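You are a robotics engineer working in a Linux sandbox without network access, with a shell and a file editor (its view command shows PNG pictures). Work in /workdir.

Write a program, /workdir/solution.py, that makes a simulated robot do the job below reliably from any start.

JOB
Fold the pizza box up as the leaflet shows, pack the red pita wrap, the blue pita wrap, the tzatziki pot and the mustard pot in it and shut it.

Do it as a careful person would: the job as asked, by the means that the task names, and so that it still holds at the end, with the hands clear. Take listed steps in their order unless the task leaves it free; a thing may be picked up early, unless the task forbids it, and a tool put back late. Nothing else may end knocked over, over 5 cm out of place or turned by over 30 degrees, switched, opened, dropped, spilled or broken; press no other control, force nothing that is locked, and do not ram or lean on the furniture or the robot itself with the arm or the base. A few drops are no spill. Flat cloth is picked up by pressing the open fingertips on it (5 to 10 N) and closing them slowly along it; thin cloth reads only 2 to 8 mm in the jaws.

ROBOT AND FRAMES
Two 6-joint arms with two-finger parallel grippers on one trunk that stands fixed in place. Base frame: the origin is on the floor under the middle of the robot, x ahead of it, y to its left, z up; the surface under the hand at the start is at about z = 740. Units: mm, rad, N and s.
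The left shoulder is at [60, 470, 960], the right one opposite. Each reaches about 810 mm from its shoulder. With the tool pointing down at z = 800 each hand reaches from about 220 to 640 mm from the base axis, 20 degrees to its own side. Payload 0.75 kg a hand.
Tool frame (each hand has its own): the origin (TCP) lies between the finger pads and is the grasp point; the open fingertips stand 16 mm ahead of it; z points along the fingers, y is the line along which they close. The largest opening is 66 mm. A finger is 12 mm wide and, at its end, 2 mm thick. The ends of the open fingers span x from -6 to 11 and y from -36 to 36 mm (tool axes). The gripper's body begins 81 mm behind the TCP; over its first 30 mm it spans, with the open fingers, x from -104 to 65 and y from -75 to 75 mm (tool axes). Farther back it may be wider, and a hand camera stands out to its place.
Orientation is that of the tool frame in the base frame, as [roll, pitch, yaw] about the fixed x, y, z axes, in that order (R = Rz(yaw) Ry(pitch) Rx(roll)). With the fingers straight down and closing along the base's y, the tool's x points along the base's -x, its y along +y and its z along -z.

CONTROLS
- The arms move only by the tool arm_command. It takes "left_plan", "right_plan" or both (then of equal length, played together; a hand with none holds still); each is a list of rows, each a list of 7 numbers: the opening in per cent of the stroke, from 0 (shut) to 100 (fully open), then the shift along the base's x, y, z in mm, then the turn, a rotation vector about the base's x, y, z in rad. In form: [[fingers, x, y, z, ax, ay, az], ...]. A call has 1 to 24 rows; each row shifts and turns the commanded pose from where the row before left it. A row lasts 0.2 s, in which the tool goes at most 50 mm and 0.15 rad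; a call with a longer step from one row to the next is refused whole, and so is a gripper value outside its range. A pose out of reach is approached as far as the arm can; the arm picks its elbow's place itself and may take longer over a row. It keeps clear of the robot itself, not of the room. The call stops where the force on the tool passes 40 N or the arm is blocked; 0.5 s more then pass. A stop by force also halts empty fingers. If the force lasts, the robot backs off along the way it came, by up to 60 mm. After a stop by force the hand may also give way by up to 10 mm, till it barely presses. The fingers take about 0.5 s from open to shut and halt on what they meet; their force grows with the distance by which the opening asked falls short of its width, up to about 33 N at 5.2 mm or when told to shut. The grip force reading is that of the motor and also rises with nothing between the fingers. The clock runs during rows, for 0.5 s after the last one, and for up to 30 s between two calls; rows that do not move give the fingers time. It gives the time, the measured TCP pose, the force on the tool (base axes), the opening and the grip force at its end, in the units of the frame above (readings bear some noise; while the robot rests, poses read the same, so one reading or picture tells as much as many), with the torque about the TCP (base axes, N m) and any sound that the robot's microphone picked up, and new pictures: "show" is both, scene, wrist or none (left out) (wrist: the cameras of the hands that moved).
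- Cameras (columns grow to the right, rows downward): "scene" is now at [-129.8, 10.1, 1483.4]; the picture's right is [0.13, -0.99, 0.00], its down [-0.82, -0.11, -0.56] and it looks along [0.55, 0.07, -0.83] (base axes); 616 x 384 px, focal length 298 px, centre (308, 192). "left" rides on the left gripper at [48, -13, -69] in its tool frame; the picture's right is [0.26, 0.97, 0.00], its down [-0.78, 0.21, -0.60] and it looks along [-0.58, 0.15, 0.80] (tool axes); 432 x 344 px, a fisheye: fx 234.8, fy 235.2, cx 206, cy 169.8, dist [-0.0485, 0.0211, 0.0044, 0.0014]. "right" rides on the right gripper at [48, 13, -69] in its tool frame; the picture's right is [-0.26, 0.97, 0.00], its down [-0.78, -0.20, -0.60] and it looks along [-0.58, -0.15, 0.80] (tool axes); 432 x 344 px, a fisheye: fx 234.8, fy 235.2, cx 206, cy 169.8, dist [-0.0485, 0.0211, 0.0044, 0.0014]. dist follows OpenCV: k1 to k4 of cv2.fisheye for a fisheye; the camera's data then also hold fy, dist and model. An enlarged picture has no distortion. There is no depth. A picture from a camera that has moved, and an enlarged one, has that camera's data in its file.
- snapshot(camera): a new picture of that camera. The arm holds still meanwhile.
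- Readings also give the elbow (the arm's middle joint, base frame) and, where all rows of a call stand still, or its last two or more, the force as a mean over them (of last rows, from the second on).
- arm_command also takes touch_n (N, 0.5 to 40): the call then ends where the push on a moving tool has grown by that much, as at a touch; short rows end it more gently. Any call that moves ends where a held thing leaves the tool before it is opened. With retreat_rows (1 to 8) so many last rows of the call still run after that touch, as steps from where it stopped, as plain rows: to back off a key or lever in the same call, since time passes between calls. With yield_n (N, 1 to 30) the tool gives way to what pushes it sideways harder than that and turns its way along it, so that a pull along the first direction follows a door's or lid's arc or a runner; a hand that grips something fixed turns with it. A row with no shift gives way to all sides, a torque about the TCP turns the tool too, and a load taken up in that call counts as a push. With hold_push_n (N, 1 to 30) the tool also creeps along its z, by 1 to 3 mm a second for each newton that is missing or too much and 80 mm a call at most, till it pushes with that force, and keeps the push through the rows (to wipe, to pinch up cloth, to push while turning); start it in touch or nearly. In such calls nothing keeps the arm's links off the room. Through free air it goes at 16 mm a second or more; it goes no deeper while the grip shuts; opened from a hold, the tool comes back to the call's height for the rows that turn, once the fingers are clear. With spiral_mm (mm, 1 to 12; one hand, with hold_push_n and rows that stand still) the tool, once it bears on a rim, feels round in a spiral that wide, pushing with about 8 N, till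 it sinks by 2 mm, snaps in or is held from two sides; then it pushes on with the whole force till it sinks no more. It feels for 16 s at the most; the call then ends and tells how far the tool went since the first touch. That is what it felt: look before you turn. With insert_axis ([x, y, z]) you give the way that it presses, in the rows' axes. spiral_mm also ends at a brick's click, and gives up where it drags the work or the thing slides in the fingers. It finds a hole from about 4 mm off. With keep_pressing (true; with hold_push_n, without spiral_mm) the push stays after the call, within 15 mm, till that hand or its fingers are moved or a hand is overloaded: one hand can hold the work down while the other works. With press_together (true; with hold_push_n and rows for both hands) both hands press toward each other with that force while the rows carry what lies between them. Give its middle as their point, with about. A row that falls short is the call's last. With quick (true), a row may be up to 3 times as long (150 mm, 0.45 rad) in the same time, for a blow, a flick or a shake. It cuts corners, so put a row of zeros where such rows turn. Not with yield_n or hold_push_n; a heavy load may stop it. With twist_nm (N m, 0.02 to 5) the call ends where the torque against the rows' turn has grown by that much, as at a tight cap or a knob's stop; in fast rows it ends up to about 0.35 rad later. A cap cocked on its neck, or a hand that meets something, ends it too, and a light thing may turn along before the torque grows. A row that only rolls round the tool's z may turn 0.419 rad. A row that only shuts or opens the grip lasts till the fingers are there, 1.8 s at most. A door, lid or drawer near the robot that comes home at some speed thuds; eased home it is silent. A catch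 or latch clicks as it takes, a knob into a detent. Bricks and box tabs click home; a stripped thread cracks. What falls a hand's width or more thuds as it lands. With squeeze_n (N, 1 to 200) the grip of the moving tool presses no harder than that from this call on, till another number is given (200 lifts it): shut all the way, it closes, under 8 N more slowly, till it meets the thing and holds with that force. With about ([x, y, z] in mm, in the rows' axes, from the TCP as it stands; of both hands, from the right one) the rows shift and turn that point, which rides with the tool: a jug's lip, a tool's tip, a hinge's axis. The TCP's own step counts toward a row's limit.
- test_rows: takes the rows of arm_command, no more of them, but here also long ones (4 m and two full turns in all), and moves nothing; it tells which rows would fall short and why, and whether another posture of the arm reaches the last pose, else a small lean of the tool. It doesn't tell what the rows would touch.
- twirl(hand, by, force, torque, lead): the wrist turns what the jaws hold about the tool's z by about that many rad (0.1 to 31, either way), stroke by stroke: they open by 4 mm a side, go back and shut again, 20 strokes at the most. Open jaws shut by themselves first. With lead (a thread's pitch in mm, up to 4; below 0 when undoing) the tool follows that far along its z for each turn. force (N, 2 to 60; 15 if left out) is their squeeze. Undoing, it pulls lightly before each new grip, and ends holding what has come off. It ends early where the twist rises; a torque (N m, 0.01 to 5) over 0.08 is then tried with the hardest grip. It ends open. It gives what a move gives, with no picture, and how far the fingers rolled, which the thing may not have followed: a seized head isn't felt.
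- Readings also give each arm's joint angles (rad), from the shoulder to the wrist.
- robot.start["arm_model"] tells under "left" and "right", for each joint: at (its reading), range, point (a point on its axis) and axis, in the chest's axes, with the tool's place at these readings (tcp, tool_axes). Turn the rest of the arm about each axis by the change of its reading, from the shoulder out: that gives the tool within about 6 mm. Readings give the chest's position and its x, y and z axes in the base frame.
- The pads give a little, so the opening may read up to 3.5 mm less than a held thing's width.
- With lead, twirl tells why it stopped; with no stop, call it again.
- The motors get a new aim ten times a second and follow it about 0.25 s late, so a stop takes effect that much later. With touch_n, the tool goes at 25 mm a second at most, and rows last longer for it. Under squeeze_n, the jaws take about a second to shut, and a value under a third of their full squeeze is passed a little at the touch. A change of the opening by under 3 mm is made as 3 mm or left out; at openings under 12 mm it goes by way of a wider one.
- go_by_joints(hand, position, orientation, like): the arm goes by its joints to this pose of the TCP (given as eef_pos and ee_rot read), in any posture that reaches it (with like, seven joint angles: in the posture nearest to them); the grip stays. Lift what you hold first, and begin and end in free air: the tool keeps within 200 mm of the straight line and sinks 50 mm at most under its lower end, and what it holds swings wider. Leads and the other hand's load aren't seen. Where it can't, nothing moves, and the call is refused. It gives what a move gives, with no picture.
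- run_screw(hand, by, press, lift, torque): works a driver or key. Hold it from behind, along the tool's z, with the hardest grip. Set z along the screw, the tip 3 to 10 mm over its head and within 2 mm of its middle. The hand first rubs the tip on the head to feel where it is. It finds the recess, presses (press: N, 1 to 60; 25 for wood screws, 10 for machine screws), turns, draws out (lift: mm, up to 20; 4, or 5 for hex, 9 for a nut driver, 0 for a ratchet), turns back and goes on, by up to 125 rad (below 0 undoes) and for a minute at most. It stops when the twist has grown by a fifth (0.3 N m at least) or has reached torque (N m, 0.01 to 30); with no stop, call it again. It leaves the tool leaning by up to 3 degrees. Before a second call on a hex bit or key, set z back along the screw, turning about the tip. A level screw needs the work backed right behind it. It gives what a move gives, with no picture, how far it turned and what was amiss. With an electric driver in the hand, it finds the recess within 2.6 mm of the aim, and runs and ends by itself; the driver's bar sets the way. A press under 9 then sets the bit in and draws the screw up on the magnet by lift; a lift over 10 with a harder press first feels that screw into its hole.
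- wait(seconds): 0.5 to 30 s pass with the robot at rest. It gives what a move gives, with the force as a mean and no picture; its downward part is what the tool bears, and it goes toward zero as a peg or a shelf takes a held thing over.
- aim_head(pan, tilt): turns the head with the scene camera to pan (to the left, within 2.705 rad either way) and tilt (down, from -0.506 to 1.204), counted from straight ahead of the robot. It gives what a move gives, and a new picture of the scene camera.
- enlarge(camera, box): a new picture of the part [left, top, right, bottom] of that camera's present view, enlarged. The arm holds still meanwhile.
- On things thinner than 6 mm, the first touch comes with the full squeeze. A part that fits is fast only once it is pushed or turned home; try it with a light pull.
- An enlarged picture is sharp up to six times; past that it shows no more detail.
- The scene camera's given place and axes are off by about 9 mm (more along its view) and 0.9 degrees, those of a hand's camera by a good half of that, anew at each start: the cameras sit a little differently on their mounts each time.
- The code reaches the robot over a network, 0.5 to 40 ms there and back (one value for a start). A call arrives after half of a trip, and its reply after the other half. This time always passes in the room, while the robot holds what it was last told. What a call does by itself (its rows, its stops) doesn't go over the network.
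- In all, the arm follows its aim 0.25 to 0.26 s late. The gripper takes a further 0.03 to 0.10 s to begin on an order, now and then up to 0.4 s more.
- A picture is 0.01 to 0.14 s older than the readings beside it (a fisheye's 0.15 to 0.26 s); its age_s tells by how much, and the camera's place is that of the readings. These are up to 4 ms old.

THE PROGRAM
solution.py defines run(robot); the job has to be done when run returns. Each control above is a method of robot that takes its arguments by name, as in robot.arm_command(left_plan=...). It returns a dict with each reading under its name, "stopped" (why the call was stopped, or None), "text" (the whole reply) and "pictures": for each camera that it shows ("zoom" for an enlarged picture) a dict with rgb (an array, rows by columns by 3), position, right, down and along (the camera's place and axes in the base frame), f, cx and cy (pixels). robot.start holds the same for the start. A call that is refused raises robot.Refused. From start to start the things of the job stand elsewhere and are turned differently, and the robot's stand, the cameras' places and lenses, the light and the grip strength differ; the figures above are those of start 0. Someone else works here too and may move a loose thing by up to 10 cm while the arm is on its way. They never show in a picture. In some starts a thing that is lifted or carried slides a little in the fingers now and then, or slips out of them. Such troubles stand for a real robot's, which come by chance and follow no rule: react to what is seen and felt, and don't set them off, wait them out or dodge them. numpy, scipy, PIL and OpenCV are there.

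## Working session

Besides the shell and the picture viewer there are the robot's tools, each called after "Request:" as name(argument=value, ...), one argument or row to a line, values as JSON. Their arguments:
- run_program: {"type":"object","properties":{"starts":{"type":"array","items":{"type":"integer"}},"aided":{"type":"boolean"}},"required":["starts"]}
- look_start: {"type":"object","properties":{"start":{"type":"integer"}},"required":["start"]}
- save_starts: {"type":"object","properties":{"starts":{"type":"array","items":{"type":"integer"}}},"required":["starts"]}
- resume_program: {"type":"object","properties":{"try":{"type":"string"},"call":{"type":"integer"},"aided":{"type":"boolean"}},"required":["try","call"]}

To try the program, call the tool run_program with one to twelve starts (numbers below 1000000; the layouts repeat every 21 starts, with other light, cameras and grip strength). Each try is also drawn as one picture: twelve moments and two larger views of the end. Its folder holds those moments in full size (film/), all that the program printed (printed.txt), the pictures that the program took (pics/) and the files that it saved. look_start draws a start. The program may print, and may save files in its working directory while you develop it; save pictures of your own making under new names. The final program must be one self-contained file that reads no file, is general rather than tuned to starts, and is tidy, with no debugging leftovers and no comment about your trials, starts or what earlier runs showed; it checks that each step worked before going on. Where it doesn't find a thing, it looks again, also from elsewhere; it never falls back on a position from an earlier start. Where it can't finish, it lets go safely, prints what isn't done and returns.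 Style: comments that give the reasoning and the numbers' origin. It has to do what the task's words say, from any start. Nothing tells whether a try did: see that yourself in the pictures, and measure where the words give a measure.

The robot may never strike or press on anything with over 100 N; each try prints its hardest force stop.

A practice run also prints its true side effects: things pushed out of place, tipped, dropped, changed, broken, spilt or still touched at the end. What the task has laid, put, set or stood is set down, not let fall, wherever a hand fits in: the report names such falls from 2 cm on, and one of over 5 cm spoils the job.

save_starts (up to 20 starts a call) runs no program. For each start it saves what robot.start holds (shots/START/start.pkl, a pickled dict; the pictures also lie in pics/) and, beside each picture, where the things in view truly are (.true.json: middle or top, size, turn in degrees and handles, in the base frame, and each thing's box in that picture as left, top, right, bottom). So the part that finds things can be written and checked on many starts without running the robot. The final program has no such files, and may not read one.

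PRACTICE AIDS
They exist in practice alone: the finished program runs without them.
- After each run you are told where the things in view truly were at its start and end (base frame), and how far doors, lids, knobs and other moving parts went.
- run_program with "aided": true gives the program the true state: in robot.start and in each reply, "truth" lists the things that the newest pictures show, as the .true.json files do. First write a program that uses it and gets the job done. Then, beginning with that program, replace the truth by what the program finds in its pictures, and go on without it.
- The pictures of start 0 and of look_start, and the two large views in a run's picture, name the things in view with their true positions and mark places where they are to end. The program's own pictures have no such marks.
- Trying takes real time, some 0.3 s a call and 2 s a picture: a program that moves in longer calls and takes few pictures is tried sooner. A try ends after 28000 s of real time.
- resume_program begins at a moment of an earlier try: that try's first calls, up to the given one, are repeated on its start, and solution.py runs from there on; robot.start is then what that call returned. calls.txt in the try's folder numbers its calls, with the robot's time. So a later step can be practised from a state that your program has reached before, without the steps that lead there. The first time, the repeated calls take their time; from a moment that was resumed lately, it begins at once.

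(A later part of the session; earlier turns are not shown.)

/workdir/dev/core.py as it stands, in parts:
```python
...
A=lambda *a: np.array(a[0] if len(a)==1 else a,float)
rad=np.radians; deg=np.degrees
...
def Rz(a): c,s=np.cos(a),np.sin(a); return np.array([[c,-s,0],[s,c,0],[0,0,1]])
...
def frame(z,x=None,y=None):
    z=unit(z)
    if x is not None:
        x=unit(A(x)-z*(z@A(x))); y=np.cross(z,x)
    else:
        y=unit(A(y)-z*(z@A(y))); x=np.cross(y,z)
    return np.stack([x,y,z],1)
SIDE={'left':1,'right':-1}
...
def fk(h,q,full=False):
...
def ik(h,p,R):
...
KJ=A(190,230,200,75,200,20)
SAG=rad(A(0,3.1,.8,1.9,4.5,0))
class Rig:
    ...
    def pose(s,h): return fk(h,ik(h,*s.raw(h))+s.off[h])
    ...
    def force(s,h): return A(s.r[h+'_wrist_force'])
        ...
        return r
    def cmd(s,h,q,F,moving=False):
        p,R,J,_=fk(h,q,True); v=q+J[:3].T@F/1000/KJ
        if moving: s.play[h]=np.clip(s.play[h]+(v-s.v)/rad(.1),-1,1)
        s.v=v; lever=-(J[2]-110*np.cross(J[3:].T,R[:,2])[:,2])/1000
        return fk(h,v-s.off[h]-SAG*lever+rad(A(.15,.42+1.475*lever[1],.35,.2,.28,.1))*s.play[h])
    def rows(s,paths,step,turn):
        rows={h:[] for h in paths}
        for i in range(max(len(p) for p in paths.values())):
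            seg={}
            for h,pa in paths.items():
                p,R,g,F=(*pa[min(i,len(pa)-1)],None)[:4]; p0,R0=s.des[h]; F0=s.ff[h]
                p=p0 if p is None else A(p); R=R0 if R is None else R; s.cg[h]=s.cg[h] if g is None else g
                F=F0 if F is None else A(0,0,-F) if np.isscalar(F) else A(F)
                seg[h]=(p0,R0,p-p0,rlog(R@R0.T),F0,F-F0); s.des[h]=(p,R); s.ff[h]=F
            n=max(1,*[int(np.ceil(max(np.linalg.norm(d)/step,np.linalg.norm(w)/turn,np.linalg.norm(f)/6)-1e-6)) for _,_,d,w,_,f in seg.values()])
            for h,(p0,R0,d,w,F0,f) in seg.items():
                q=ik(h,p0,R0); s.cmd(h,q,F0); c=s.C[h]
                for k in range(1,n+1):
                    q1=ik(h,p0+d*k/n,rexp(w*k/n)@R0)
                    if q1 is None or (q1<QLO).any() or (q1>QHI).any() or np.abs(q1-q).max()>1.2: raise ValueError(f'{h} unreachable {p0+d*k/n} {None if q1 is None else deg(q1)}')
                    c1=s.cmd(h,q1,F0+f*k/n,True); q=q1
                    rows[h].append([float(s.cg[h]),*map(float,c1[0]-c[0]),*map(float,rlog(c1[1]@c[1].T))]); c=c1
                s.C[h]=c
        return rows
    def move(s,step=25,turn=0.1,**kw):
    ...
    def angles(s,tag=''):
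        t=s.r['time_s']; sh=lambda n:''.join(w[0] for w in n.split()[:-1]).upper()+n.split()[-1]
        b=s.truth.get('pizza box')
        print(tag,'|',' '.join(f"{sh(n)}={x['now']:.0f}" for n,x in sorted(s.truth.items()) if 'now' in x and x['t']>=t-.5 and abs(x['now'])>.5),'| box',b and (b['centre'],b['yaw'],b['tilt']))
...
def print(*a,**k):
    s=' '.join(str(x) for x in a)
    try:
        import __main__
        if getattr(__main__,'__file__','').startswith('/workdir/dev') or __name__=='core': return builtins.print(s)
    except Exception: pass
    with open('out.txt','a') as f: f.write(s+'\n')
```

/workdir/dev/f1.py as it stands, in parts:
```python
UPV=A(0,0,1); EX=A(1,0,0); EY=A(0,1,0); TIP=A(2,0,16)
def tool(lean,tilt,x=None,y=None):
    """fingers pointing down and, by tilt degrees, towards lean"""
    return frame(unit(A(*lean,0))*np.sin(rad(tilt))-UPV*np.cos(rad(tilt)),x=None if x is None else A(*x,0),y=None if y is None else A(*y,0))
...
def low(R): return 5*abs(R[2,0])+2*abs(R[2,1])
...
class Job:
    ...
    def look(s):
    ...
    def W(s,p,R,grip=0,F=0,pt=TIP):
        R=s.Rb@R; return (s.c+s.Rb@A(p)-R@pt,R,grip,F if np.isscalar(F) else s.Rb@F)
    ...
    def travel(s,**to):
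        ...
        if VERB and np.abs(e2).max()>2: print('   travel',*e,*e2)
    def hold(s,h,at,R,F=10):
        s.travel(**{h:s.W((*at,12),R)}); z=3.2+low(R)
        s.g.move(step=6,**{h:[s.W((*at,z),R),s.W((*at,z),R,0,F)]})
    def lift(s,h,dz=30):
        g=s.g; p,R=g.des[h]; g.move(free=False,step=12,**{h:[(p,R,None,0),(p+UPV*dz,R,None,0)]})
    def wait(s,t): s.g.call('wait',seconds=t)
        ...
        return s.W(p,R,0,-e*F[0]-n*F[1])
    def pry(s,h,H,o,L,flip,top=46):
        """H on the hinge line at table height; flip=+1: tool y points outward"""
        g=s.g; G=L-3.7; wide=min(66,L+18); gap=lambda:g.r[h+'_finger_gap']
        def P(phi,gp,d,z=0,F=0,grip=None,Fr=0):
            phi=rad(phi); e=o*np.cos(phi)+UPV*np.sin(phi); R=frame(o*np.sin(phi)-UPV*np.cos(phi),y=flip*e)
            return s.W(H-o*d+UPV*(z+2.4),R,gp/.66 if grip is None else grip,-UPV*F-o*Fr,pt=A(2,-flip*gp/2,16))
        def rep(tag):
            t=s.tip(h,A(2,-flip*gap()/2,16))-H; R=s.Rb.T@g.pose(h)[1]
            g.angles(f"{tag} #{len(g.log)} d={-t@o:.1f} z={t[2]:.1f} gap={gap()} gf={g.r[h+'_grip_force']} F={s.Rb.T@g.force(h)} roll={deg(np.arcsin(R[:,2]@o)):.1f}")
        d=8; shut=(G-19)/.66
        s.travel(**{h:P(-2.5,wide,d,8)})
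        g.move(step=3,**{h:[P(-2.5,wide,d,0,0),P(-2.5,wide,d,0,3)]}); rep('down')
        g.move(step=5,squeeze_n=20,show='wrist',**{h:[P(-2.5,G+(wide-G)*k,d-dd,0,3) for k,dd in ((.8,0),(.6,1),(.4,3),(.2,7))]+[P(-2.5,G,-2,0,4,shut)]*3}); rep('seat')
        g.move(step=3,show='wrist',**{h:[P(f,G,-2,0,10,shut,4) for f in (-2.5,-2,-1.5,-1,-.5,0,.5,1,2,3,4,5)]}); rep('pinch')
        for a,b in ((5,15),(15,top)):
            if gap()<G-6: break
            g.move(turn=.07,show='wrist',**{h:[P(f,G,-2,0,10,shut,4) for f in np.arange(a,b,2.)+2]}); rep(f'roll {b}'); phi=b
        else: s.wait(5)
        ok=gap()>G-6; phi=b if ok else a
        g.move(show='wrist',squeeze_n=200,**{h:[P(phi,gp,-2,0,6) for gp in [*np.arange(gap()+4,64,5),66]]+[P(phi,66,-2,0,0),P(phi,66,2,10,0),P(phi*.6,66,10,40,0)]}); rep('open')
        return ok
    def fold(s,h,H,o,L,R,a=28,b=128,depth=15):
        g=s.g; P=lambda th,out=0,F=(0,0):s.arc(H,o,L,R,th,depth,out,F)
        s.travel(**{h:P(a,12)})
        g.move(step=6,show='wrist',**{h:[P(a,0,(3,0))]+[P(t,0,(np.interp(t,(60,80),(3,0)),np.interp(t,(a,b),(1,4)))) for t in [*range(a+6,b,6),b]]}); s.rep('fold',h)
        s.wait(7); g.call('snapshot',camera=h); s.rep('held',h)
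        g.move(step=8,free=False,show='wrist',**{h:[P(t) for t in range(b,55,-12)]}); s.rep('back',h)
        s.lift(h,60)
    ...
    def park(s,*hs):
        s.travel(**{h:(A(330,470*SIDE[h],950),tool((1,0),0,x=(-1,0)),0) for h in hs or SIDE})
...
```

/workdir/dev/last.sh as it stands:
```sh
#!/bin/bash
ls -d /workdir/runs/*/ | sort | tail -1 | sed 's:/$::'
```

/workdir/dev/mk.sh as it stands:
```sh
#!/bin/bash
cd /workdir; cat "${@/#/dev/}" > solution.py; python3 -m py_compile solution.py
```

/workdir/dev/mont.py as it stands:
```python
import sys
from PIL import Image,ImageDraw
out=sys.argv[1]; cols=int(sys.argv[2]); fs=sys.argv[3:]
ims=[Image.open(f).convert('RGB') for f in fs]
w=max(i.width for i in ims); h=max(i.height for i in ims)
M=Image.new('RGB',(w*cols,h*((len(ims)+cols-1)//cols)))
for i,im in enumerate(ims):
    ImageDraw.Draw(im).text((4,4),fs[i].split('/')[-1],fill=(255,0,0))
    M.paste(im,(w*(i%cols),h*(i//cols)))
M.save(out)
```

Request:
resume_program(
  try="027_start4",
  call=4,
  aided=true,
)

```text
start 4: the program ran to its end; ended at 163 s after 67 calls; force stops 0; side effects: none; picture: runs/032_start4/film.png
truly, at the start (base frame, mm): pizza box middle [421.0, 130.0, 741.0], turned 180.0 degrees; red pita wrap middle [511.0, 491.0, 757.0], turned 43.0 degrees; pizza box inside top [421.0, 128.0, 743.0], turned 180.0 degrees; blue pita wrap middle [507.0, -371.0, 757.0], turned -161.0 degrees; tzatziki pot middle [343.0, 400.0, 756.0], turned -138.0 degrees; mustard pot middle [379.0, -352.0, 756.0], turned -132.0 degrees; pizza box right back ear middle [294.0, 0.0, 741.0], turned to 0.0 degrees (shut 90.0, open 0.0); pizza box back wall middle [420.0, -2.0, 741.0], turned to -0.0 degrees (shut 90.0, open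 0.0); pizza box right lid wing middle [303.0, -130.0, 741.0], turned to 0.0 degrees (shut 90.0, open 0.0); pizza box lid middle [419.0, -128.0, 741.0], turned to 0.0 degrees (shut 90.0, open 0.0); pizza box right side middle [295.0, 130.0, 741.0], turned to 0.0 degrees (shut 90.0, open 0.0); pizza box left back ear middle [546.0, -2.0, 741.0], turned to 0.0 degrees (shut 90.0, open 0.0); pizza box left lid wing middle [536.0, -132.0, 741.0], turned to 0.0 degrees (shut 90.0, open 0.0); pizza box right front ear middle [296.0, 263.0, 741.0], turned to -0.0 degrees (shut 90.0, open 0.0); pizza box lid flap middle [418.0, -249.0, 741.0], turned to 0.0 degrees (shut 90.0, open 0.0); pizza box front wall middle [422.0, 261.0, 741.0], turned to -0.0 degrees (shut 90.0, open 0.0)
truly, at the end (base frame, mm): pizza box middle [422.0, 127.0, 741.0], turned 179.0 degrees; red pita wrap middle [511.0, 491.0, 757.0], turned 43.0 degrees; pizza box inside top [422.0, 126.0, 743.0], turned 179.0 degrees; blue pita wrap middle [507.0, -371.0, 757.0], turned -161.0 degrees; tzatziki pot middle [343.0, 400.0, 756.0], turned -138.0 degrees; mustard pot middle [379.0, -352.0, 756.0], turned -132.0 degrees; pizza box inner wall middle [425.0, 314.0, 742.0], turned to -0.0 degrees (shut 90.0, open 0.0); pizza box wall top middle [425.0, 287.0, 742.0], turned to -0.0 degrees (shut 90.0, open 0.0); pizza box right front ear middle [298.0, 262.0, 742.0], turned to 0.5 degrees (shut 90.0, open 0.0); light bulb middle [200.0, 720.0, 1060.0], turned 90.0 degrees; pizza box front wall middle [424.0, 259.0, 742.0], turned to 0.3 degrees (shut 90.0, open 0.0); pizza box lid flap middle [416.0, -251.0, 742.0], turned to 0.0 degrees (shut 90.0, open 0.0); light bulb middle [120.0, 720.0, 1060.0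], turned 90.0 degrees; pizza box left front ear middle [551.0, 258.0, 742.0], turned to 0.3 degrees (shut 90.0, open 0.0); pizza box right lid wing middle [302.0, -131.0, 742.0], turned to 0.0 degrees (shut 90.0, open 0.0); pizza box right side middle [296.0, 130.0, 742.0], turned to 0.1 degrees (shut 90.0, open 0.0)
truly, parts that move: pizza box right back ear turns from 90 (shut) to 0 (open) degrees: 0 at the start, 0 to 0.7 on the way, 0.7 at the end; pizza box back wall turns from 90 (shut) to 0 (open) degrees: -0 at the start, -0 to 0.1 on the way, 0 at the end; pizza box right lid wing turns from 90 (shut) to 0 (open) degrees: 0 at the start, 0 to 0 on the way, 0 at the end; pizza box lid turns from 90 (shut) to 0 (open) degrees: 0 at the start, -0.1 to 0 on the way, -0 at the end; pizza box right side turns from 90 (shut) to 0 (open) degrees: 0 at the start, 0 to 8.3 on the way, 0.1 at the end; pizza box left back ear turns from 90 (shut) to 0 (open) degrees: 0 at the start, 0 to 0.3 on the way, 0.3 at the end; pizza box left lid wing turns from 90 (shut) to 0 (open) degrees: 0 at the start, 0 to 0 on the way, 0 at the end; pizza box right front ear turns from 90 (shut) to 0 (open) degrees: -0 at the start, -0 to 0.5 on the way, 0.5 at the end
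```

```bash
cd /workdir; cat $(dev/last.sh)/out.txt
```

```text
look |  | box ([421.0, 130.0, 741.0], 180.0, 0)
look |  | box ([421.0, 130.0, 741.0], 180.0, 0)
down #12 d=6.6 z=2.3 gap=65.8 gf=0.1 F=[-1.7  2.2 10.2] roll=-2.2 |  | box ([421.0, 130.0, 741.0], 180.0, 0)
seat #13 d=-7.8 z=2.6 gap=41.3 gf=15.8 F=[-7.4  2.4 10.4] roll=-2.0 | Rside=1 | box ([422.0, 129.0, 741.0], 179.0, 0)
pinch #14 d=-8.6 z=3.2 gap=39.8 gf=18.1 F=[-11.8   6.8  16. ] roll=5.5 | Rside=8 | box ([422.0, 129.0, 741.0], 179.0, 0)
open #15 d=7.9 z=41.1 gap=63.8 gf=0.0 F=[-1.   0.9 -3.2] roll=3.7 |  | box ([423.0, 128.0, 741.0], 179.0, 0)
down #18 d=6.5 z=2.4 gap=63.8 gf=0.1 F=[ 1.8  0.2 13.4] roll=-2.5 |  | box ([423.0, 128.0, 741.0], 179.0, 0)
seat #19 d=-10.1 z=2.7 gap=36.0 gf=11.0 F=[-5.2  2.3  5.4] roll=-2.3 | Rside=1 | box ([425.0, 127.0, 741.0], 178.0, 0)
pinch #20 d=-13.9 z=2.2 gap=27.0 gf=0.1 F=[-7.9  3.6 11.8] roll=5.1 |  | box ([425.0, 127.0, 741.0], 178.0, 0)
open #21 d=9.1 z=40.5 gap=65.6 gf=0.1 F=[-0.4  0.2 -3.2] roll=3.3 | RBear=1 | box ([427.0, 126.0, 741.0], 178.0, 0)
down #24 d=7.5 z=2.5 gap=65.8 gf=0.1 F=[-0.4  3.8 17.4] roll=-2.5 | RBear=1 | box ([427.0, 126.0, 741.0], 178.0, 0)
seat #25 d=-10.2 z=2.5 gap=33.8 gf=11.7 F=[-1.2  1.1  5.6] roll=-2.6 | RBear=1 Rside=1 | box ([426.0, 126.0, 741.0], 178.0, 0)
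pinch #26 d=-12.9 z=2.6 gap=26.7 gf=0.1 F=[-7.4  4.1 11.8] roll=5.1 | RBear=1 | box ([426.0, 126.0, 741.0], 178.0, 0)
open #27 d=8.9 z=40.3 gap=65.9 gf=0.0 F=[-0.   0.2 -4.1] roll=3.4 | Fwall=1 RBear=1 | box ([429.0, 125.0, 741.0], 177.0, 0)
look | Fwall=1 RBear=1 | box ([429.0, 125.0, 741.0], 177.0, 0)
fold #31 tip=[-81.8  21.6  30.4] F=[-3.4  3.1  1.2] gap=0.0 | Fwall=1 RBear=1 | box ([429.0, 125.0, 741.0], 177.0, 0)
held #33 tip=[-80.3  21.1  30.7] F=[-2.4  1.2  0.8] gap=0.0 | Fwall=1 RBear=1 | box ([429.0, 125.0, 741.0], 177.0, 0)
back #34 tip=[-137.    19.    27.9] F=[ 4.4 -3.3 -1.8] gap=0.0 | Fwall=1 RBear=1 | box ([429.0, 125.0, 741.0], 177.0, 0)
down #38 d=8.1 z=1.7 gap=65.9 gf=0.0 F=[ 8.5 -4.6  8.6] roll=-2.4 | Fwall=1 RBear=1 | box ([429.0, 125.0, 741.0], 177.0, 0)
seat #39 d=-12.8 z=3.3 gap=27.7 gf=0.7 F=[3.3 0.3 1.9] roll=-2.3 | Lside=1 RBear=1 | box ([424.0, 127.0, 741.0], 179.0, 0)
pinch #40 d=-9.9 z=2.3 gap=26.9 gf=0.0 F=[11.9 -2.4  4. ] roll=4.7 | RBear=1 | box ([424.0, 127.0, 741.0], 179.0, 0)
open #41 d=7.8 z=47.5 gap=65.9 gf=0.0 F=[ 2.9 -0.5 -2.6] roll=3.7 | RBear=1 | box ([424.0, 127.0, 741.0], 179.0, 0)
   travel [ 2.  -2.4  8.5] [-1.7  0.8 -2.9]
down #44 d=7.1 z=1.7 gap=65.3 gf=0.1 F=[ 6.  -3.8 11.7] roll=-2.5 | RBear=1 | box ([424.0, 127.0, 741.0], 179.0, 0)
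seat #45 d=-10.5 z=1.9 gap=28.5 gf=2.5 F=[-9.6  4.3  5.4] roll=-2.7 | RBear=1 | box ([423.0, 127.0, 741.0], 179.0, 0)
pinch #46 d=-10.7 z=2.0 gap=27.0 gf=0.1 F=[12.5 -4.9  5.3] roll=5.2 | RBear=1 | box ([423.0, 127.0, 741.0], 179.0, 0)
open #47 d=5.8 z=44.2 gap=65.9 gf=0.1 F=[ 6.1 -4.3 -1.8] roll=4.0 | RBear=1 | box ([423.0, 127.0, 741.0], 179.0, 0)
down #50 d=8.4 z=2.3 gap=65.4 gf=0.1 F=[-4.3  2.  10.1] roll=-2.8 | RBear=1 | box ([423.0, 127.0, 741.0], 179.0, 0)
seat #51 d=-10.2 z=1.7 gap=28.6 gf=4.7 F=[-8.9  4.3  7.1] roll=-2.9 | RBear=1 | box ([423.0, 127.0, 741.0], 179.0, 0)
pinch #52 d=-10.8 z=1.9 gap=26.2 gf=0.0 F=[13.  -5.7  6.1] roll=4.7 | RBear=1 | box ([423.0, 127.0, 741.0], 179.0, 0)
open #53 d=9.8 z=40.5 gap=65.8 gf=0.1 F=[ 0.6  0.3 -3.3] roll=3.1 | RBear=1 | box ([422.0, 127.0, 741.0], 179.0, 0)
look | RBear=1 | box ([422.0, 127.0, 741.0], 179.0, 0)
   travel [ 0.5 -0.5 -0.4] [-0.1  0.8 -2.1]
fold #58 tip=[80.3 17.1 24. ] F=[ 7.8 -2.6 -2.3] gap=0.0 | RBear=1 | box ([422.0, 127.0, 741.0], 179.0, 0)
held #60 tip=[79.7 16.8 25.8] F=[ 5.2 -2.3 -2.1] gap=0.0 | RBear=1 | box ([422.0, 127.0, 741.0], 179.0, 0)
back #61 tip=[139.6  18.4  29.8] F=[-8.3  3.3  1.4] gap=0.0 | RBear=1 | box ([422.0, 127.0, 741.0], 179.0, 0)
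look |  | box ([422.0, 127.0, 741.0], 179.0, 0)
```

```bash
cd /workdir; head -12 runs/023_start4/out.txt; head -12 runs/022_start4/out.txt; python3 dev/mont.py v/a.png 3 $(ls runs/032_start4/pics/*_left.png | head -3) $(ls runs/023_start4/pics/*_left.png | sed -n 2,4p)
```

```text
seat #6 th=1.5 d=-2.6 z=-0.8 gap=46.1 gf=17.0 F=[-0.4  0.3 12.5] roll=-2.4 [423.0, 129.0, 741.0] 0
pinch #7 th=8.5 d=-2.5 z=-0.7 gap=45.6 gf=18.7 F=[-6.9  3.1 14.6] roll=4.7 [423.0, 129.0, 741.0] 0
roll 14 #8 th=18.3 d=-2.2 z=0.0 gap=45.6 gf=18.2 F=[-5.7  5.  15.1] roll=14.7 [423.0, 129.0, 741.0] 0
roll 30 #9 th=33.4 d=-1.3 z=0.3 gap=45.6 gf=18.6 F=[-7.7  5.7 18.4] roll=29.8 [424.0, 129.0, 741.0] 0
roll 46 #10 th=49.3 d=-0.5 z=0.8 gap=45.1 gf=16.9 F=[-7.2  7.  16.1] roll=45.9 [424.0, 129.0, 741.0] 0
open #11 th=18.5 d=0.2 z=-0.1 gap=64.6 gf=0.0 F=[10.4 -5.4 14.5] roll=46.6 [425.0, 128.0, 741.0] 0
again #14 th=18.3 d=2.3 z=-0.9 gap=65.3 gf=0.0 F=[-3.5  4.1 17.5] roll=-0.5 [423.0, 129.0, 741.0] 0
close #15 th=18.3 d=0.5 z=-0.7 gap=50.1 gf=0.0 F=[-5.3  2.3 15.4] roll=-0.7 [421.0, 128.0, 741.0] 0
roll 40 #16 th=62.9 d=1.9 z=0.2 gap=45.1 gf=8.3 F=[-9.6  9.5 22.7] roll=40.1 [423.0, 127.0, 741.0] 0
open #18 th=28.1 d=3.3 z=-0.1 gap=63.8 gf=0.0 F=[ 4.8 -2.5 16.8] roll=40.2 [425.0, 126.0, 741.0] 0
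again #19 th=28.1 d=3.0 z=-0.8 gap=65.4 gf=0.1 F=[ 0.6 -1.7 17.1] roll=-0.1 [425.0, 126.0, 741.0] 0
close 0 #20 th=33.1 d=10.6 z=0.2 gap=37.0 gf=15.6 F=[-9.1  4.3 19. ] roll=-0.2 [438.0, 121.0, 741.0] 0
seat #6 th=0.0 d=7.9 z=-1.0 gap=58.9 gf=1.8 F=[ 0.3 -3.1 23.5] roll=-2.2 [421.0, 128.0, 741.0] 0
pinch #7 th=3.9 d=1.9 z=-0.9 gap=51.5 gf=12.9 F=[-3.   0.  16.5] roll=1.0 [422.0, 128.0, 741.0] 0
roll 12 #8 th=0.1 d=-6.1 z=-0.4 gap=32.5 gf=0.0 F=[-1.5  1.2 16.6] roll=12.7 [418.0, 130.0, 741.0] 0
roll 30 #9 th=0.1 d=-5.9 z=-0.1 gap=31.8 gf=0.0 F=[-1.9  2.2 16.1] roll=28.8 [418.0, 130.0, 741.0] 0
roll 46 #10 th=0.1 d=-5.7 z=0.4 gap=31.4 gf=0.0 F=[-4.2  3.4 14.7] roll=47.1 [418.0, 130.0, 741.0] 0
open #11 th=0.2 d=4.4 z=0.2 gap=63.7 gf=0.0 F=[ 4.7 -3.2 17.4] roll=47.7 [427.0, 123.0, 741.0] 0
again #12 th=0.2 d=4.0 z=-0.7 gap=65.4 gf=0.1 F=[-0.7  0.4 19. ] roll=0.4 [427.0, 123.0, 741.0] 0
close #13 th=0.2 d=3.2 z=-0.9 gap=56.3 gf=0.1 F=[-3.3  0.8 16.2] roll=0.3 [426.0, 123.0, 741.0] 0
roll 40 #14 th=0.2 d=-7.2 z=0.5 gap=17.3 gf=0.0 F=[-1.5  4.   8. ] roll=41.0 [416.0, 125.0, 742.0] 0
open #16 th=0.3 d=2.7 z=0.0 gap=63.8 gf=0.1 F=[ 4.9 -4.1 16.5] roll=41.3 [426.0, 117.0, 741.0] 0
again #17 th=0.3 d=2.1 z=-1.0 gap=65.0 gf=0.1 F=[-0.8 -3.9 18.1] roll=0.7 [426.0, 117.0, 741.0] 0
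close 0 #18 th=0.0 d=2.2 z=-1.1 gap=18.9 gf=6.9 F=[-4.4 -1.1 20.9] roll=0.7 [427.0, 120.0, 741.0] 0
```

View /workdir/v/a.png

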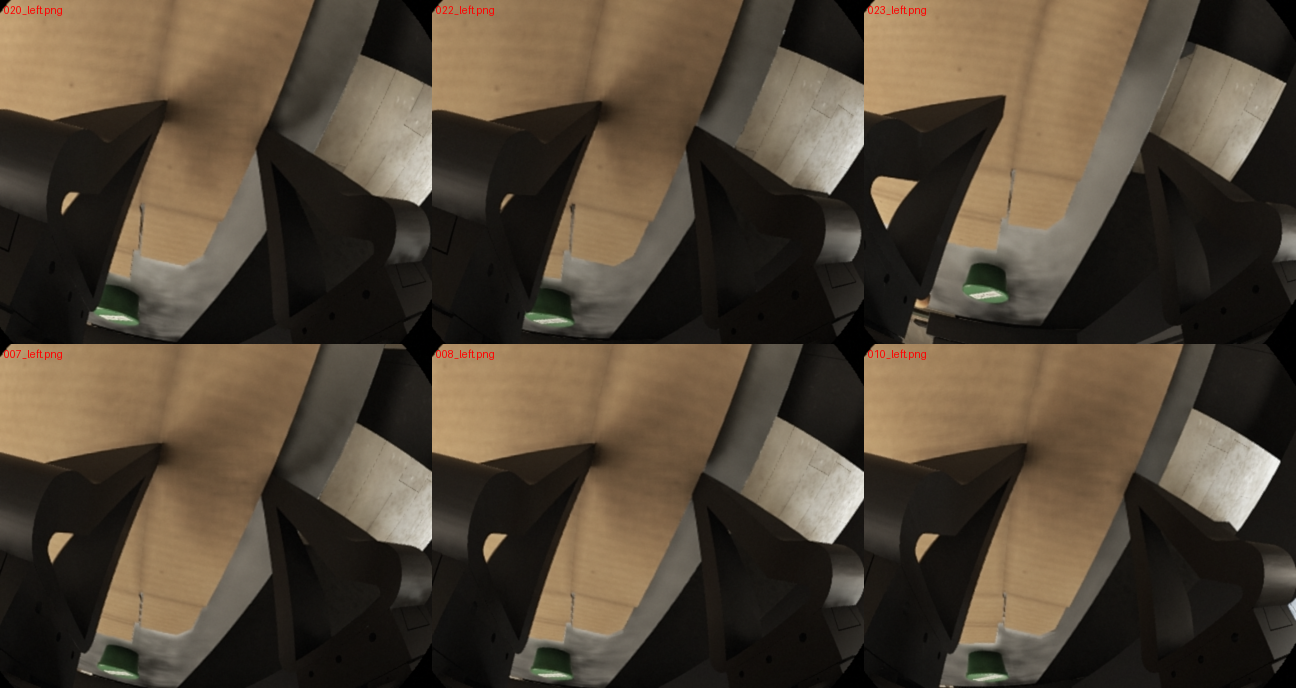

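```bash
cd /workdir; python3 - <<'EOF'
s=open('dev/f1.py').read()
a=s.index("    def pry(s,h,"); b=s.index("    def fold(s,h,")
s=s[:a]+'''    def pry(s,h,H,o,L,flip,top=46,S=14,Fr=8,N=17,d=7,hold=5):
        """H on the hinge line at table height; flip=+1: tool y points outward"""
        g=s.g; G=L+d; wide=G+6; gap=lambda:g.r[h+'_finger_gap']; z0=2.4
        def P(phi,gp,z=0,F=0,grip=None,Fr=0):
            phi=rad(phi); e=o*np.cos(phi)+UPV*np.sin(phi); R=frame(o*np.sin(phi)-UPV*np.cos(phi),y=flip*e)
            return s.W(H-o*d+UPV*(z+z0),R,gp/.66 if grip is None else grip,-UPV*F-o*Fr,pt=A(2,-flip*gp/2,16))
        tip=lambda k:s.tip(h,A(2,k*flip*gap()/2,16))-H
        roll=lambda:deg(np.arcsin((s.Rb.T@g.pose(h)[1])[:,2]@o))
        def rep(tag):
            t=tip(-1); g.angles(f"{tag} #{len(g.log)} d={-t@o:.1f} z={t[2]:.1f} gap={gap()} gf={g.r[h+'_grip_force']} F={s.Rb.T@g.force(h)} roll={roll():.1f}")
        s.travel(**{h:P(-6,wide,9)})
        g.move(step=3,**{h:[P(-6,wide,3.4,0),P(-6,wide,3.4,8)]}); zo=tip(1)[2]
        g.move(step=3,turn=.03,**{h:[P(-2.5,wide,0,8),P(1,wide,0,8)]}); zi=tip(-1)[2]; z0=zi
        f0=deg(np.arcsin((zo-zi)/gap()))+.5; print(f'  zo={zo:.1f} zi={zi:.1f} f0={f0:.1f} lag={roll()-1:.1f}')
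        g.move(step=3,turn=.03,**{h:[P(f0,wide,0,N)]})
        shut=(G-20)/.66
        g.move(step=5,squeeze_n=S,show='wrist',**{h:[P(f0,wide-3,0,N,shut),P(f0,G,0,N,shut,Fr/2),P(f0,G,0,N,shut,Fr),P(f0,G,0,N,shut,Fr)]}); rep('seat')
        a=f0
        for b in (8,top):
            g.move(turn=.07,show='wrist',**{h:[P(f,G,0,np.interp(f,(10,30),(N,12)),shut,Fr) for f in np.linspace(a,b,12 if b<10 else 18)[1:]]}); rep(f'roll {b}'); a=b
            if gap()<L-12: break
        else: s.wait(hold)
        ok=gap()>L-12
        g.move(show='wrist',squeeze_n=200,**{h:[P(a,gp,0,6) for gp in [*np.arange(gap()+4,64,5),66]]+[P(a,66,0,0),P(a,66,10,0),P(a*.6,66,40,0)]}); rep('open')
        return ok
'''+s[b:]
open('dev/f1.py','w').write(s)
EOF
cat > dev/j.py <<'EOF'
def job(g,j):
    j.park(); j.look()
    j.pry('left',A(-101.5,0,0),-EX,49.7,1); j.look()
    j.pry('left',A(101.5,45,0),EX,49.7,-1); j.look()
    j.pry('left',A(0,155.7,0),EY,55.3,1,d=4); j.park('left'); j.look()
    j.pry('right',A(0,-358.6,0),-EY,41.9,-1); j.look()
    j.pry('right',A(-97,-275,0),-EX,39.7,-1); j.look()
    j.pry('right',A(97,-290,0),EX,39.7,1); j.park(); j.look()
EOF
dev/mk.sh core.py f1.py j.py
```

```text
(no output)
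```

Request:
resume_program(
  try="027_start4",
  call=4,
  aided=true,
)

```text
start 4: the program crashed; ended at 32 s after 15 calls; force stops 0; side effects: none; picture: runs/033_start4/film.png
truly, at the start (base frame, mm): pizza box middle [421.0, 130.0, 741.0], turned 180.0 degrees; red pita wrap middle [511.0, 491.0, 757.0], turned 43.0 degrees; pizza box inside top [421.0, 128.0, 743.0], turned 180.0 degrees; blue pita wrap middle [507.0, -371.0, 757.0], turned -161.0 degrees; tzatziki pot middle [343.0, 400.0, 756.0], turned -138.0 degrees; mustard pot middle [379.0, -352.0, 756.0], turned -132.0 degrees; pizza box right back ear middle [294.0, 0.0, 741.0], turned to 0.0 degrees (shut 90.0, open 0.0); pizza box back wall middle [420.0, -2.0, 741.0], turned to -0.0 degrees (shut 90.0, open 0.0); pizza box right lid wing middle [303.0, -130.0, 741.0], turned to 0.0 degrees (shut 90.0, open 0.0); pizza box lid middle [419.0, -128.0, 741.0], turned to 0.0 degrees (shut 90.0, open 0.0); pizza box right side middle [295.0, 130.0, 741.0], turned to 0.0 degrees (shut 90.0, open 0.0); pizza box left back ear middle [546.0, -2.0, 741.0], turned to 0.0 degrees (shut 90.0, open 0.0); pizza box left lid wing middle [536.0, -132.0, 741.0], turned to 0.0 degrees (shut 90.0, open 0.0); pizza box right front ear middle [296.0, 263.0, 741.0], turned to -0.0 degrees (shut 90.0, open 0.0); pizza box lid flap middle [418.0, -249.0, 741.0], turned to 0.0 degrees (shut 90.0, open 0.0); pizza box front wall middle [422.0, 261.0, 741.0], turned to -0.0 degrees (shut 90.0, open 0.0)
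truly, at the end (base frame, mm): pizza box middle [436.0, 124.0, 742.0], turned 178.0 degrees; red pita wrap middle [511.0, 491.0, 757.0], turned 43.0 degrees; blue pita wrap middle [507.0, -371.0, 757.0], turned -161.0 degrees; tzatziki pot middle [343.0, 400.0, 756.0], turned -138.0 degrees; mustard pot middle [379.0, -352.0, 756.0], turned -132.0 degrees; pizza box right side middle [310.0, 127.0, 746.0], turned to 9.6 degrees (shut 90.0, open 0.0); pizza box right front ear middle [314.0, 260.0, 746.0], turned to 0.0 degrees (shut 90.0, open 0.0); pizza box right back ear middle [307.0, -3.0, 746.0], turned to 0.1 degrees (shut 90.0, open 0.0); pizza box front wall middle [440.0, 255.0, 742.0], turned to 0.3 degrees (shut 90.0, open 0.0); pizza box back wall middle [433.0, -7.0, 742.0], turned to -0.0 degrees (shut 90.0, open 0.0); pizza box wall top middle [441.0, 283.0, 742.0], turned to -0.0 degrees (shut 90.0, open 0.0); pizza box inner wall middle [441.0, 310.0, 742.0], turned to -0.0 degrees (shut 90.0, open 0.0); pizza box left side middle [562.0, 121.0, 742.0], turned to 0.0 degrees (shut 90.0, open 0.0); pizza box right lid wing middle [313.0, -133.0, 742.0], turned to 0.1 degrees (shut 90.0, open 0.0); pizza box left front ear middle [566.0, 253.0, 742.0], turned to 0.2 degrees (shut 90.0, open 0.0); pizza box left back ear middle [559.0, -10.0, 742.0], turned to 0.0 degrees (shut 90.0, open 0.0)
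truly, parts that move: pizza box right back ear turns from 90 (shut) to 0 (open) degrees: 0 at the start, 0 to 0.1 on the way, 0.1 at the end; pizza box back wall turns from 90 (shut) to 0 (open) degrees: -0 at the start, -0 to 0.1 on the way, -0 at the end; pizza box right lid wing turns from 90 (shut) to 0 (open) degrees: 0 at the start, 0 to 0.1 on the way, 0.1 at the end; pizza box lid turns from 90 (shut) to 0 (open) degrees: 0 at the start, 0 to 0 on the way, 0 at the end; pizza box right side turns from 90 (shut) to 0 (open) degrees: 0 at the start, 0 to 10 on the way, 9.6 at the end; pizza box left back ear turns from 90 (shut) to 0 (open) degrees: 0 at the start, 0 to 0 on the way, 0 at the end; pizza box left lid wing turns from 90 (shut) to 0 (open) degrees: 0 at the start, 0 to 0 on the way, 0 at the end; pizza box right front ear turns from 90 (shut) to 0 (open) degrees: -0 at the start, -0 to -0 on the way, 0 at the end
Traceback (most recent call last):
  File "solution.py", line 248, in run
    try: job(g,j)
         ~~~^^^^^
  File "solution.py", line 253, in job
    j.pry('left',A(101.5,45,0),EX,49.7,-1); j.look()
    ~~~~~^^^^^^^^^^^^^^^^^^^^^^^^^^^^^^^^^
  File "solution.py", line 215, in pry
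    s.travel(**{h:P(-6,wide,9)})
    ~~~~~~~~^^^^^^^^^^^^^^^^^^^^
  File "solution.py", line 187, in travel
    qa,qb=ik(h,a,R0),ik(h,b,R); n=int(max(np.abs(qa-qb).max()/.12,np.linalg.norm(a-b)/35))+1
                                                 ~~^~~
TypeError: unsupported operand type(s) for -: 'float' and 'NoneType'
```

```bash
cd /workdir; cat $(dev/last.sh)/out.txt | sed 's/, 741.0\]//; s/\.0,/,/g'
```

```text
look |  | box ([421, 130, 180, 0)
  zo=-0.1 zi=2.6 f0=-2.0 lag=0.0
seat #11 d=8.3 z=2.5 gap=50.9 gf=9.9 F=[-6.   2.5 11.2] roll=-2.3 | Rside=1 | box ([429, 129, 179, 0)
roll 8 #12 d=6.9 z=2.1 gap=47.0 gf=11.7 F=[-7.5  4.7 17.3] roll=7.3 | Rside=10 | box ([431, 129, 178, 0)
roll 46 #13 d=5.7 z=4.0 gap=36.5 gf=0.1 F=[-6.6  3.   4.2] roll=45.3 | Rside=10 | box ([433, 129, 179, 0)
open #14 d=8.3 z=42.4 gap=65.8 gf=0.1 F=[ 4.7 -4.8 -1.9] roll=27.7 | Rside=10 | box ([436, 124, 742.0], 178, 0)
look | Rside=10 | box ([436, 124, 742.0], 178, 0)
```

```bash
cd /workdir; python3 - <<'EOF'
s=open('dev/core.py').read()
a=s.index("    def cmd(s,h,q,F,moving=False):"); b=s.index("    def rows(")
s=s[:a]+'''    def cmd(s,h,q,F,dq=None):
        p,R,J,_=fk(h,q,True); v=q+J[:3].T@F/1000/KJ
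        if dq is not None: s.play[h]=np.clip(dq/rad(.04) if F.any() else s.play[h]+dq/rad(.1),-1,1)
        lever=-(J[2]-110*np.cross(J[3:].T,R[:,2])[:,2])/1000
        return fk(h,v-s.off[h]-SAG*lever+rad(A(.15,.42+1.475*lever[1],.35,.2,.28,.1))*s.play[h])
'''+s[b:]
s=s.replace("q=ik(h,p0,R0); s.cmd(h,q,F0); c=s.C[h]","q=ik(h,p0,R0); c=s.C[h]").replace("F0+f*k/n,True); q=q1","F0+f*k/n,q1-q); q=q1")
open('dev/core.py','w').write(s)
s=open('dev/f1.py').read()
s=s.replace("def hold(s,h,at,R,F=10)","def hold(s,h,at,R,F=18)").replace("S=14,Fr=8,N=17","S=14,Fr=6,N=24").replace("(N,12))","(N,18))").replace("3.4,8)]","3.4,12)]").replace("P(-2.5,wide,0,8),P(1,wide,0,8)]","P(-2.5,wide,0,12),P(1,wide,0,12),P(1,wide,0,12)]").replace("P(a,gp,0,6)","P(a,gp,0,10)")
s=s.replace("    def lift(s,h,","""    def drag(s,to,yaw=0,F=7):
        g=s.g; at={'left':A(0,70,3.2),'right':A(30,-250,3.2)}
        R={h:tool((.6,-.8*SIDE[h]),20,x=(-.6,.8*SIDE[h])) for h in SIDE}
        c0=s.c; y0=np.arctan2(s.Rb[1,0],s.Rb[0,0]); c1=A(*to,740)
        P=lambda h,k,dz,F:(c0+(c1-c0)*k+Rz(y0+(yaw-y0)*k)@at[h]+UPV*(dz+low(R[h]))-R[h]@TIP,R[h],0,F)
        s.travel(**{h:P(h,0,10,0) for h in SIDE})
        g.move(step=4,**{h:[P(h,0,-2,0),P(h,0,-2,F),P(h,0,-2,F)] for h in SIDE})
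        g.move(step=6,**{h:[P(h,k,-2,F) for k in np.linspace(0,1,6)[1:]]+[P(h,1,-2,F)] for h in SIDE})
        for h in SIDE: print('drag',g.pose(h)[0]-g.des[h][0],g.force(h))
        g.move(step=12,**{h:[P(h,1,0,0),P(h,1,30,0)] for h in SIDE})
    def lift(s,h,""")
open('dev/f1.py','w').write(s)
s=open('dev/j.py').read()
s=s.replace("j.park(); j.look()\n    j.pry('left',A(-101.5","j.park(); j.look(); j.drag((403,140),rad(0)); j.park(); j.look()\n    j.pry('left',A(-101.5")
open('dev/j.py','w').write(s)
EOF
dev/mk.sh core.py f1.py j.py
```

```text
(no output)
```

Request:
resume_program(
  try="027_start4",
  call=4,
  aided=true,
)

```text
start 4: the program crashed; ended at 62 s after 30 calls; force stops 0; side effects: pita box is still touched; pita box left side is still touched; picture: runs/034_start4/film.png
truly, at the start (base frame, mm): pizza box middle [421.0, 130.0, 741.0], turned 180.0 degrees; red pita wrap middle [511.0, 491.0, 757.0], turned 43.0 degrees; pizza box inside top [421.0, 128.0, 743.0], turned 180.0 degrees; blue pita wrap middle [507.0, -371.0, 757.0], turned -161.0 degrees; tzatziki pot middle [343.0, 400.0, 756.0], turned -138.0 degrees; mustard pot middle [379.0, -352.0, 756.0], turned -132.0 degrees; pizza box right back ear middle [294.0, 0.0, 741.0], turned to 0.0 degrees (shut 90.0, open 0.0); pizza box back wall middle [420.0, -2.0, 741.0], turned to -0.0 degrees (shut 90.0, open 0.0); pizza box right lid wing middle [303.0, -130.0, 741.0], turned to 0.0 degrees (shut 90.0, open 0.0); pizza box lid middle [419.0, -128.0, 741.0], turned to 0.0 degrees (shut 90.0, open 0.0); pizza box right side middle [295.0, 130.0, 741.0], turned to 0.0 degrees (shut 90.0, open 0.0); pizza box left back ear middle [546.0, -2.0, 741.0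], turned to 0.0 degrees (shut 90.0, open 0.0); pizza box left lid wing middle [536.0, -132.0, 741.0], turned to 0.0 degrees (shut 90.0, open 0.0); pizza box right front ear middle [296.0, 263.0, 741.0], turned to -0.0 degrees (shut 90.0, open 0.0); pizza box lid flap middle [418.0, -249.0, 741.0], turned to 0.0 degrees (shut 90.0, open 0.0); pizza box front wall middle [422.0, 261.0, 741.0], turned to -0.0 degrees (shut 90.0, open 0.0)
truly, at the end (base frame, mm): pizza box middle [407.0, 134.0, 741.0], turned 180.0 degrees; red pita wrap middle [511.0, 491.0, 757.0], turned 43.0 degrees; pizza box inside top [407.0, 133.0, 743.0], turned 180.0 degrees; blue pita wrap middle [507.0, -371.0, 757.0], turned -161.0 degrees; tzatziki pot middle [343.0, 400.0, 756.0], turned -138.0 degrees; mustard pot middle [379.0, -352.0, 756.0], turned -132.0 degrees; pizza box left side middle [533.0, 134.0, 746.0], turned to 11.3 degrees (shut 90.0, open 0.0); pizza box left front ear middle [533.0, 266.0, 746.0], turned to 0.0 degrees (shut 90.0, open 0.0); pizza box front wall middle [408.0, 266.0, 742.0], turned to 0.1 degrees (shut 90.0, open 0.0); pizza box wall top middle [408.0, 294.0, 742.0], turned to -0.0 degrees (shut 90.0, open 0.0); pizza box left back ear middle [533.0, 3.0, 746.0], turned to 0.0 degrees (shut 90.0, open 0.0); pizza box inner wall middle [408.0, 321.0, 742.0], turned to -0.0 degrees (shut 90.0, open 0.0); pizza box back wall middle [407.0, 3.0, 741.0], turned to 0.0 degrees (shut 90.0, open 0.0); pizza box right side middle [281.0, 135.0, 743.0], turned to 4.2 degrees (shut 90.0, open 0.0); pizza box right front ear middle [282.0, 267.0, 743.0], turned to 0.0 degrees (shut 90.0, open 0.0); pizza box right back ear middle [281.0, 4.0, 743.0], turned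 to 0.1 degrees (shut 90.0, open 0.0)
truly, parts that move: pizza box right back ear turns from 90 (shut) to 0 (open) degrees: 0 at the start, 0 to 0.1 on the way, 0.1 at the end; pizza box back wall turns from 90 (shut) to 0 (open) degrees: -0 at the start, -0 to 0.1 on the way, 0 at the end; pizza box right lid wing turns from 90 (shut) to 0 (open) degrees: 0 at the start, 0 to 0.1 on the way, 0.1 at the end; pizza box lid turns from 90 (shut) to 0 (open) degrees: 0 at the start, 0 to 0 on the way, 0 at the end; pizza box right side turns from 90 (shut) to 0 (open) degrees: 0 at the start, 0 to 11.5 on the way, 4.2 at the end; pizza box left back ear turns from 90 (shut) to 0 (open) degrees: 0 at the start, 0 to 0 on the way, 0 at the end; pizza box left lid wing turns from 90 (shut) to 0 (open) degrees: 0 at the start, 0 to 0.1 on the way, 0.1 at the end; pizza box right front ear turns from 90 (shut) to 0 (open) degrees: -0 at the start, -0 to 0.1 on the way, 0 at the end
Traceback (most recent call last):
  File "solution.py", line 258, in run
    try: job(g,j)
         ~~~^^^^^
  File "solution.py", line 263, in job
    j.pry('left',A(101.5,45,0),EX,49.7,-1); j.look()
    ~~~~~^^^^^^^^^^^^^^^^^^^^^^^^^^^^^^^^^
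  File "solution.py", line 234, in pry
    g.move(turn=.07,show='wrist',**{h:[P(f,G,0,np.interp(f,(10,30),(N,18)),shut,Fr) for f in np.linspace(a,b,12 if b<10 else 18)[1:]]}); rep(f'roll {b}'); a=b
    ~~~~~~^^^^^^^^^^^^^^^^^^^^^^^^^^^^^^^^^^^^^^^^^^^^^^^^^^^^^^^^^^^^^^^^^^^^^^^^^^^^^^^^^^^^^^^^^^^^^^^^^^^^^^^^^^^^^^^^^^^^^^^^^^^^^
  File "solution.py", line 113, in move
    rows=s.rows(paths,step,turn)
  File "solution.py", line 105, in rows
    if q1 is None or (q1<QLO).any() or (q1>QHI).any() or np.abs(q1-q).max()>1.2: raise ValueError(f'{h} unreachable {p0+d*k/n} {None if q1 is None else deg(q1)}')
                                                                                 ^^^^^^^^^^^^^^^^^^^^^^^^^^^^^^^^^^^^^^^^^^^^^^^^^^^^^^^^^^^^^^^^^^^^^^^^^^^^^^^^^
ValueError: left unreachable [519.9 180.5 771. ] [ 39.9  40.6  94.9 -54.3  26.6 175.4]
```

```bash
cd /workdir; cat $(dev/last.sh)/out.txt | sed 's/, 741.0\]//; s/\.0,/,/g'
```

```text
look |  | box ([421, 130, 180, 0)
drag [ 3.7 -1.5  1.9] [ 5.  -2.3  4.2]
drag [ 5.2 -4.6  2.5] [ 2.4 -1.5  6.1]
look |  | box ([409, 136, 742.0], 180, 0)
  zo=-0.0 zi=2.3 f0=-1.7 lag=0.2
seat #19 d=4.3 z=2.5 gap=56.3 gf=12.1 F=[-7.3  1.1 20.6] roll=-1.5 |  | box ([408, 137, 180, 0)
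roll 8 #20 d=4.9 z=2.3 gap=56.0 gf=12.1 F=[-9.8  4.9 25.9] roll=8.1 | Rside=12 | box ([408, 137, 180, 0)
roll 46 #21 d=2.2 z=3.4 gap=36.2 gf=0.2 F=[-3.6 -0.8  9.9] roll=46.1 | Rside=4 | box ([405, 138, 180, 0)
open #22 d=7.1 z=40.8 gap=65.9 gf=0.2 F=[ 4.9 -4.2 -1.8] roll=28.0 | Rside=4 | box ([411, 134, 180, 0)
look | Rside=4 | box ([411, 134, 180, 0)
  zo=-0.8 zi=1.7 f0=-1.7 lag=-0.3
seat #29 d=8.1 z=1.8 gap=54.4 gf=12.9 F=[16.3 -5.8 23.7] roll=-1.9 | Rside=4 | box ([411, 134, 180, 0)
roll 8 #30 d=10.7 z=1.9 gap=53.1 gf=11.8 F=[10.5 -2.5 20.5] roll=7.4 | Lside=11 Rside=4 | box ([407, 134, 180, 0)
```

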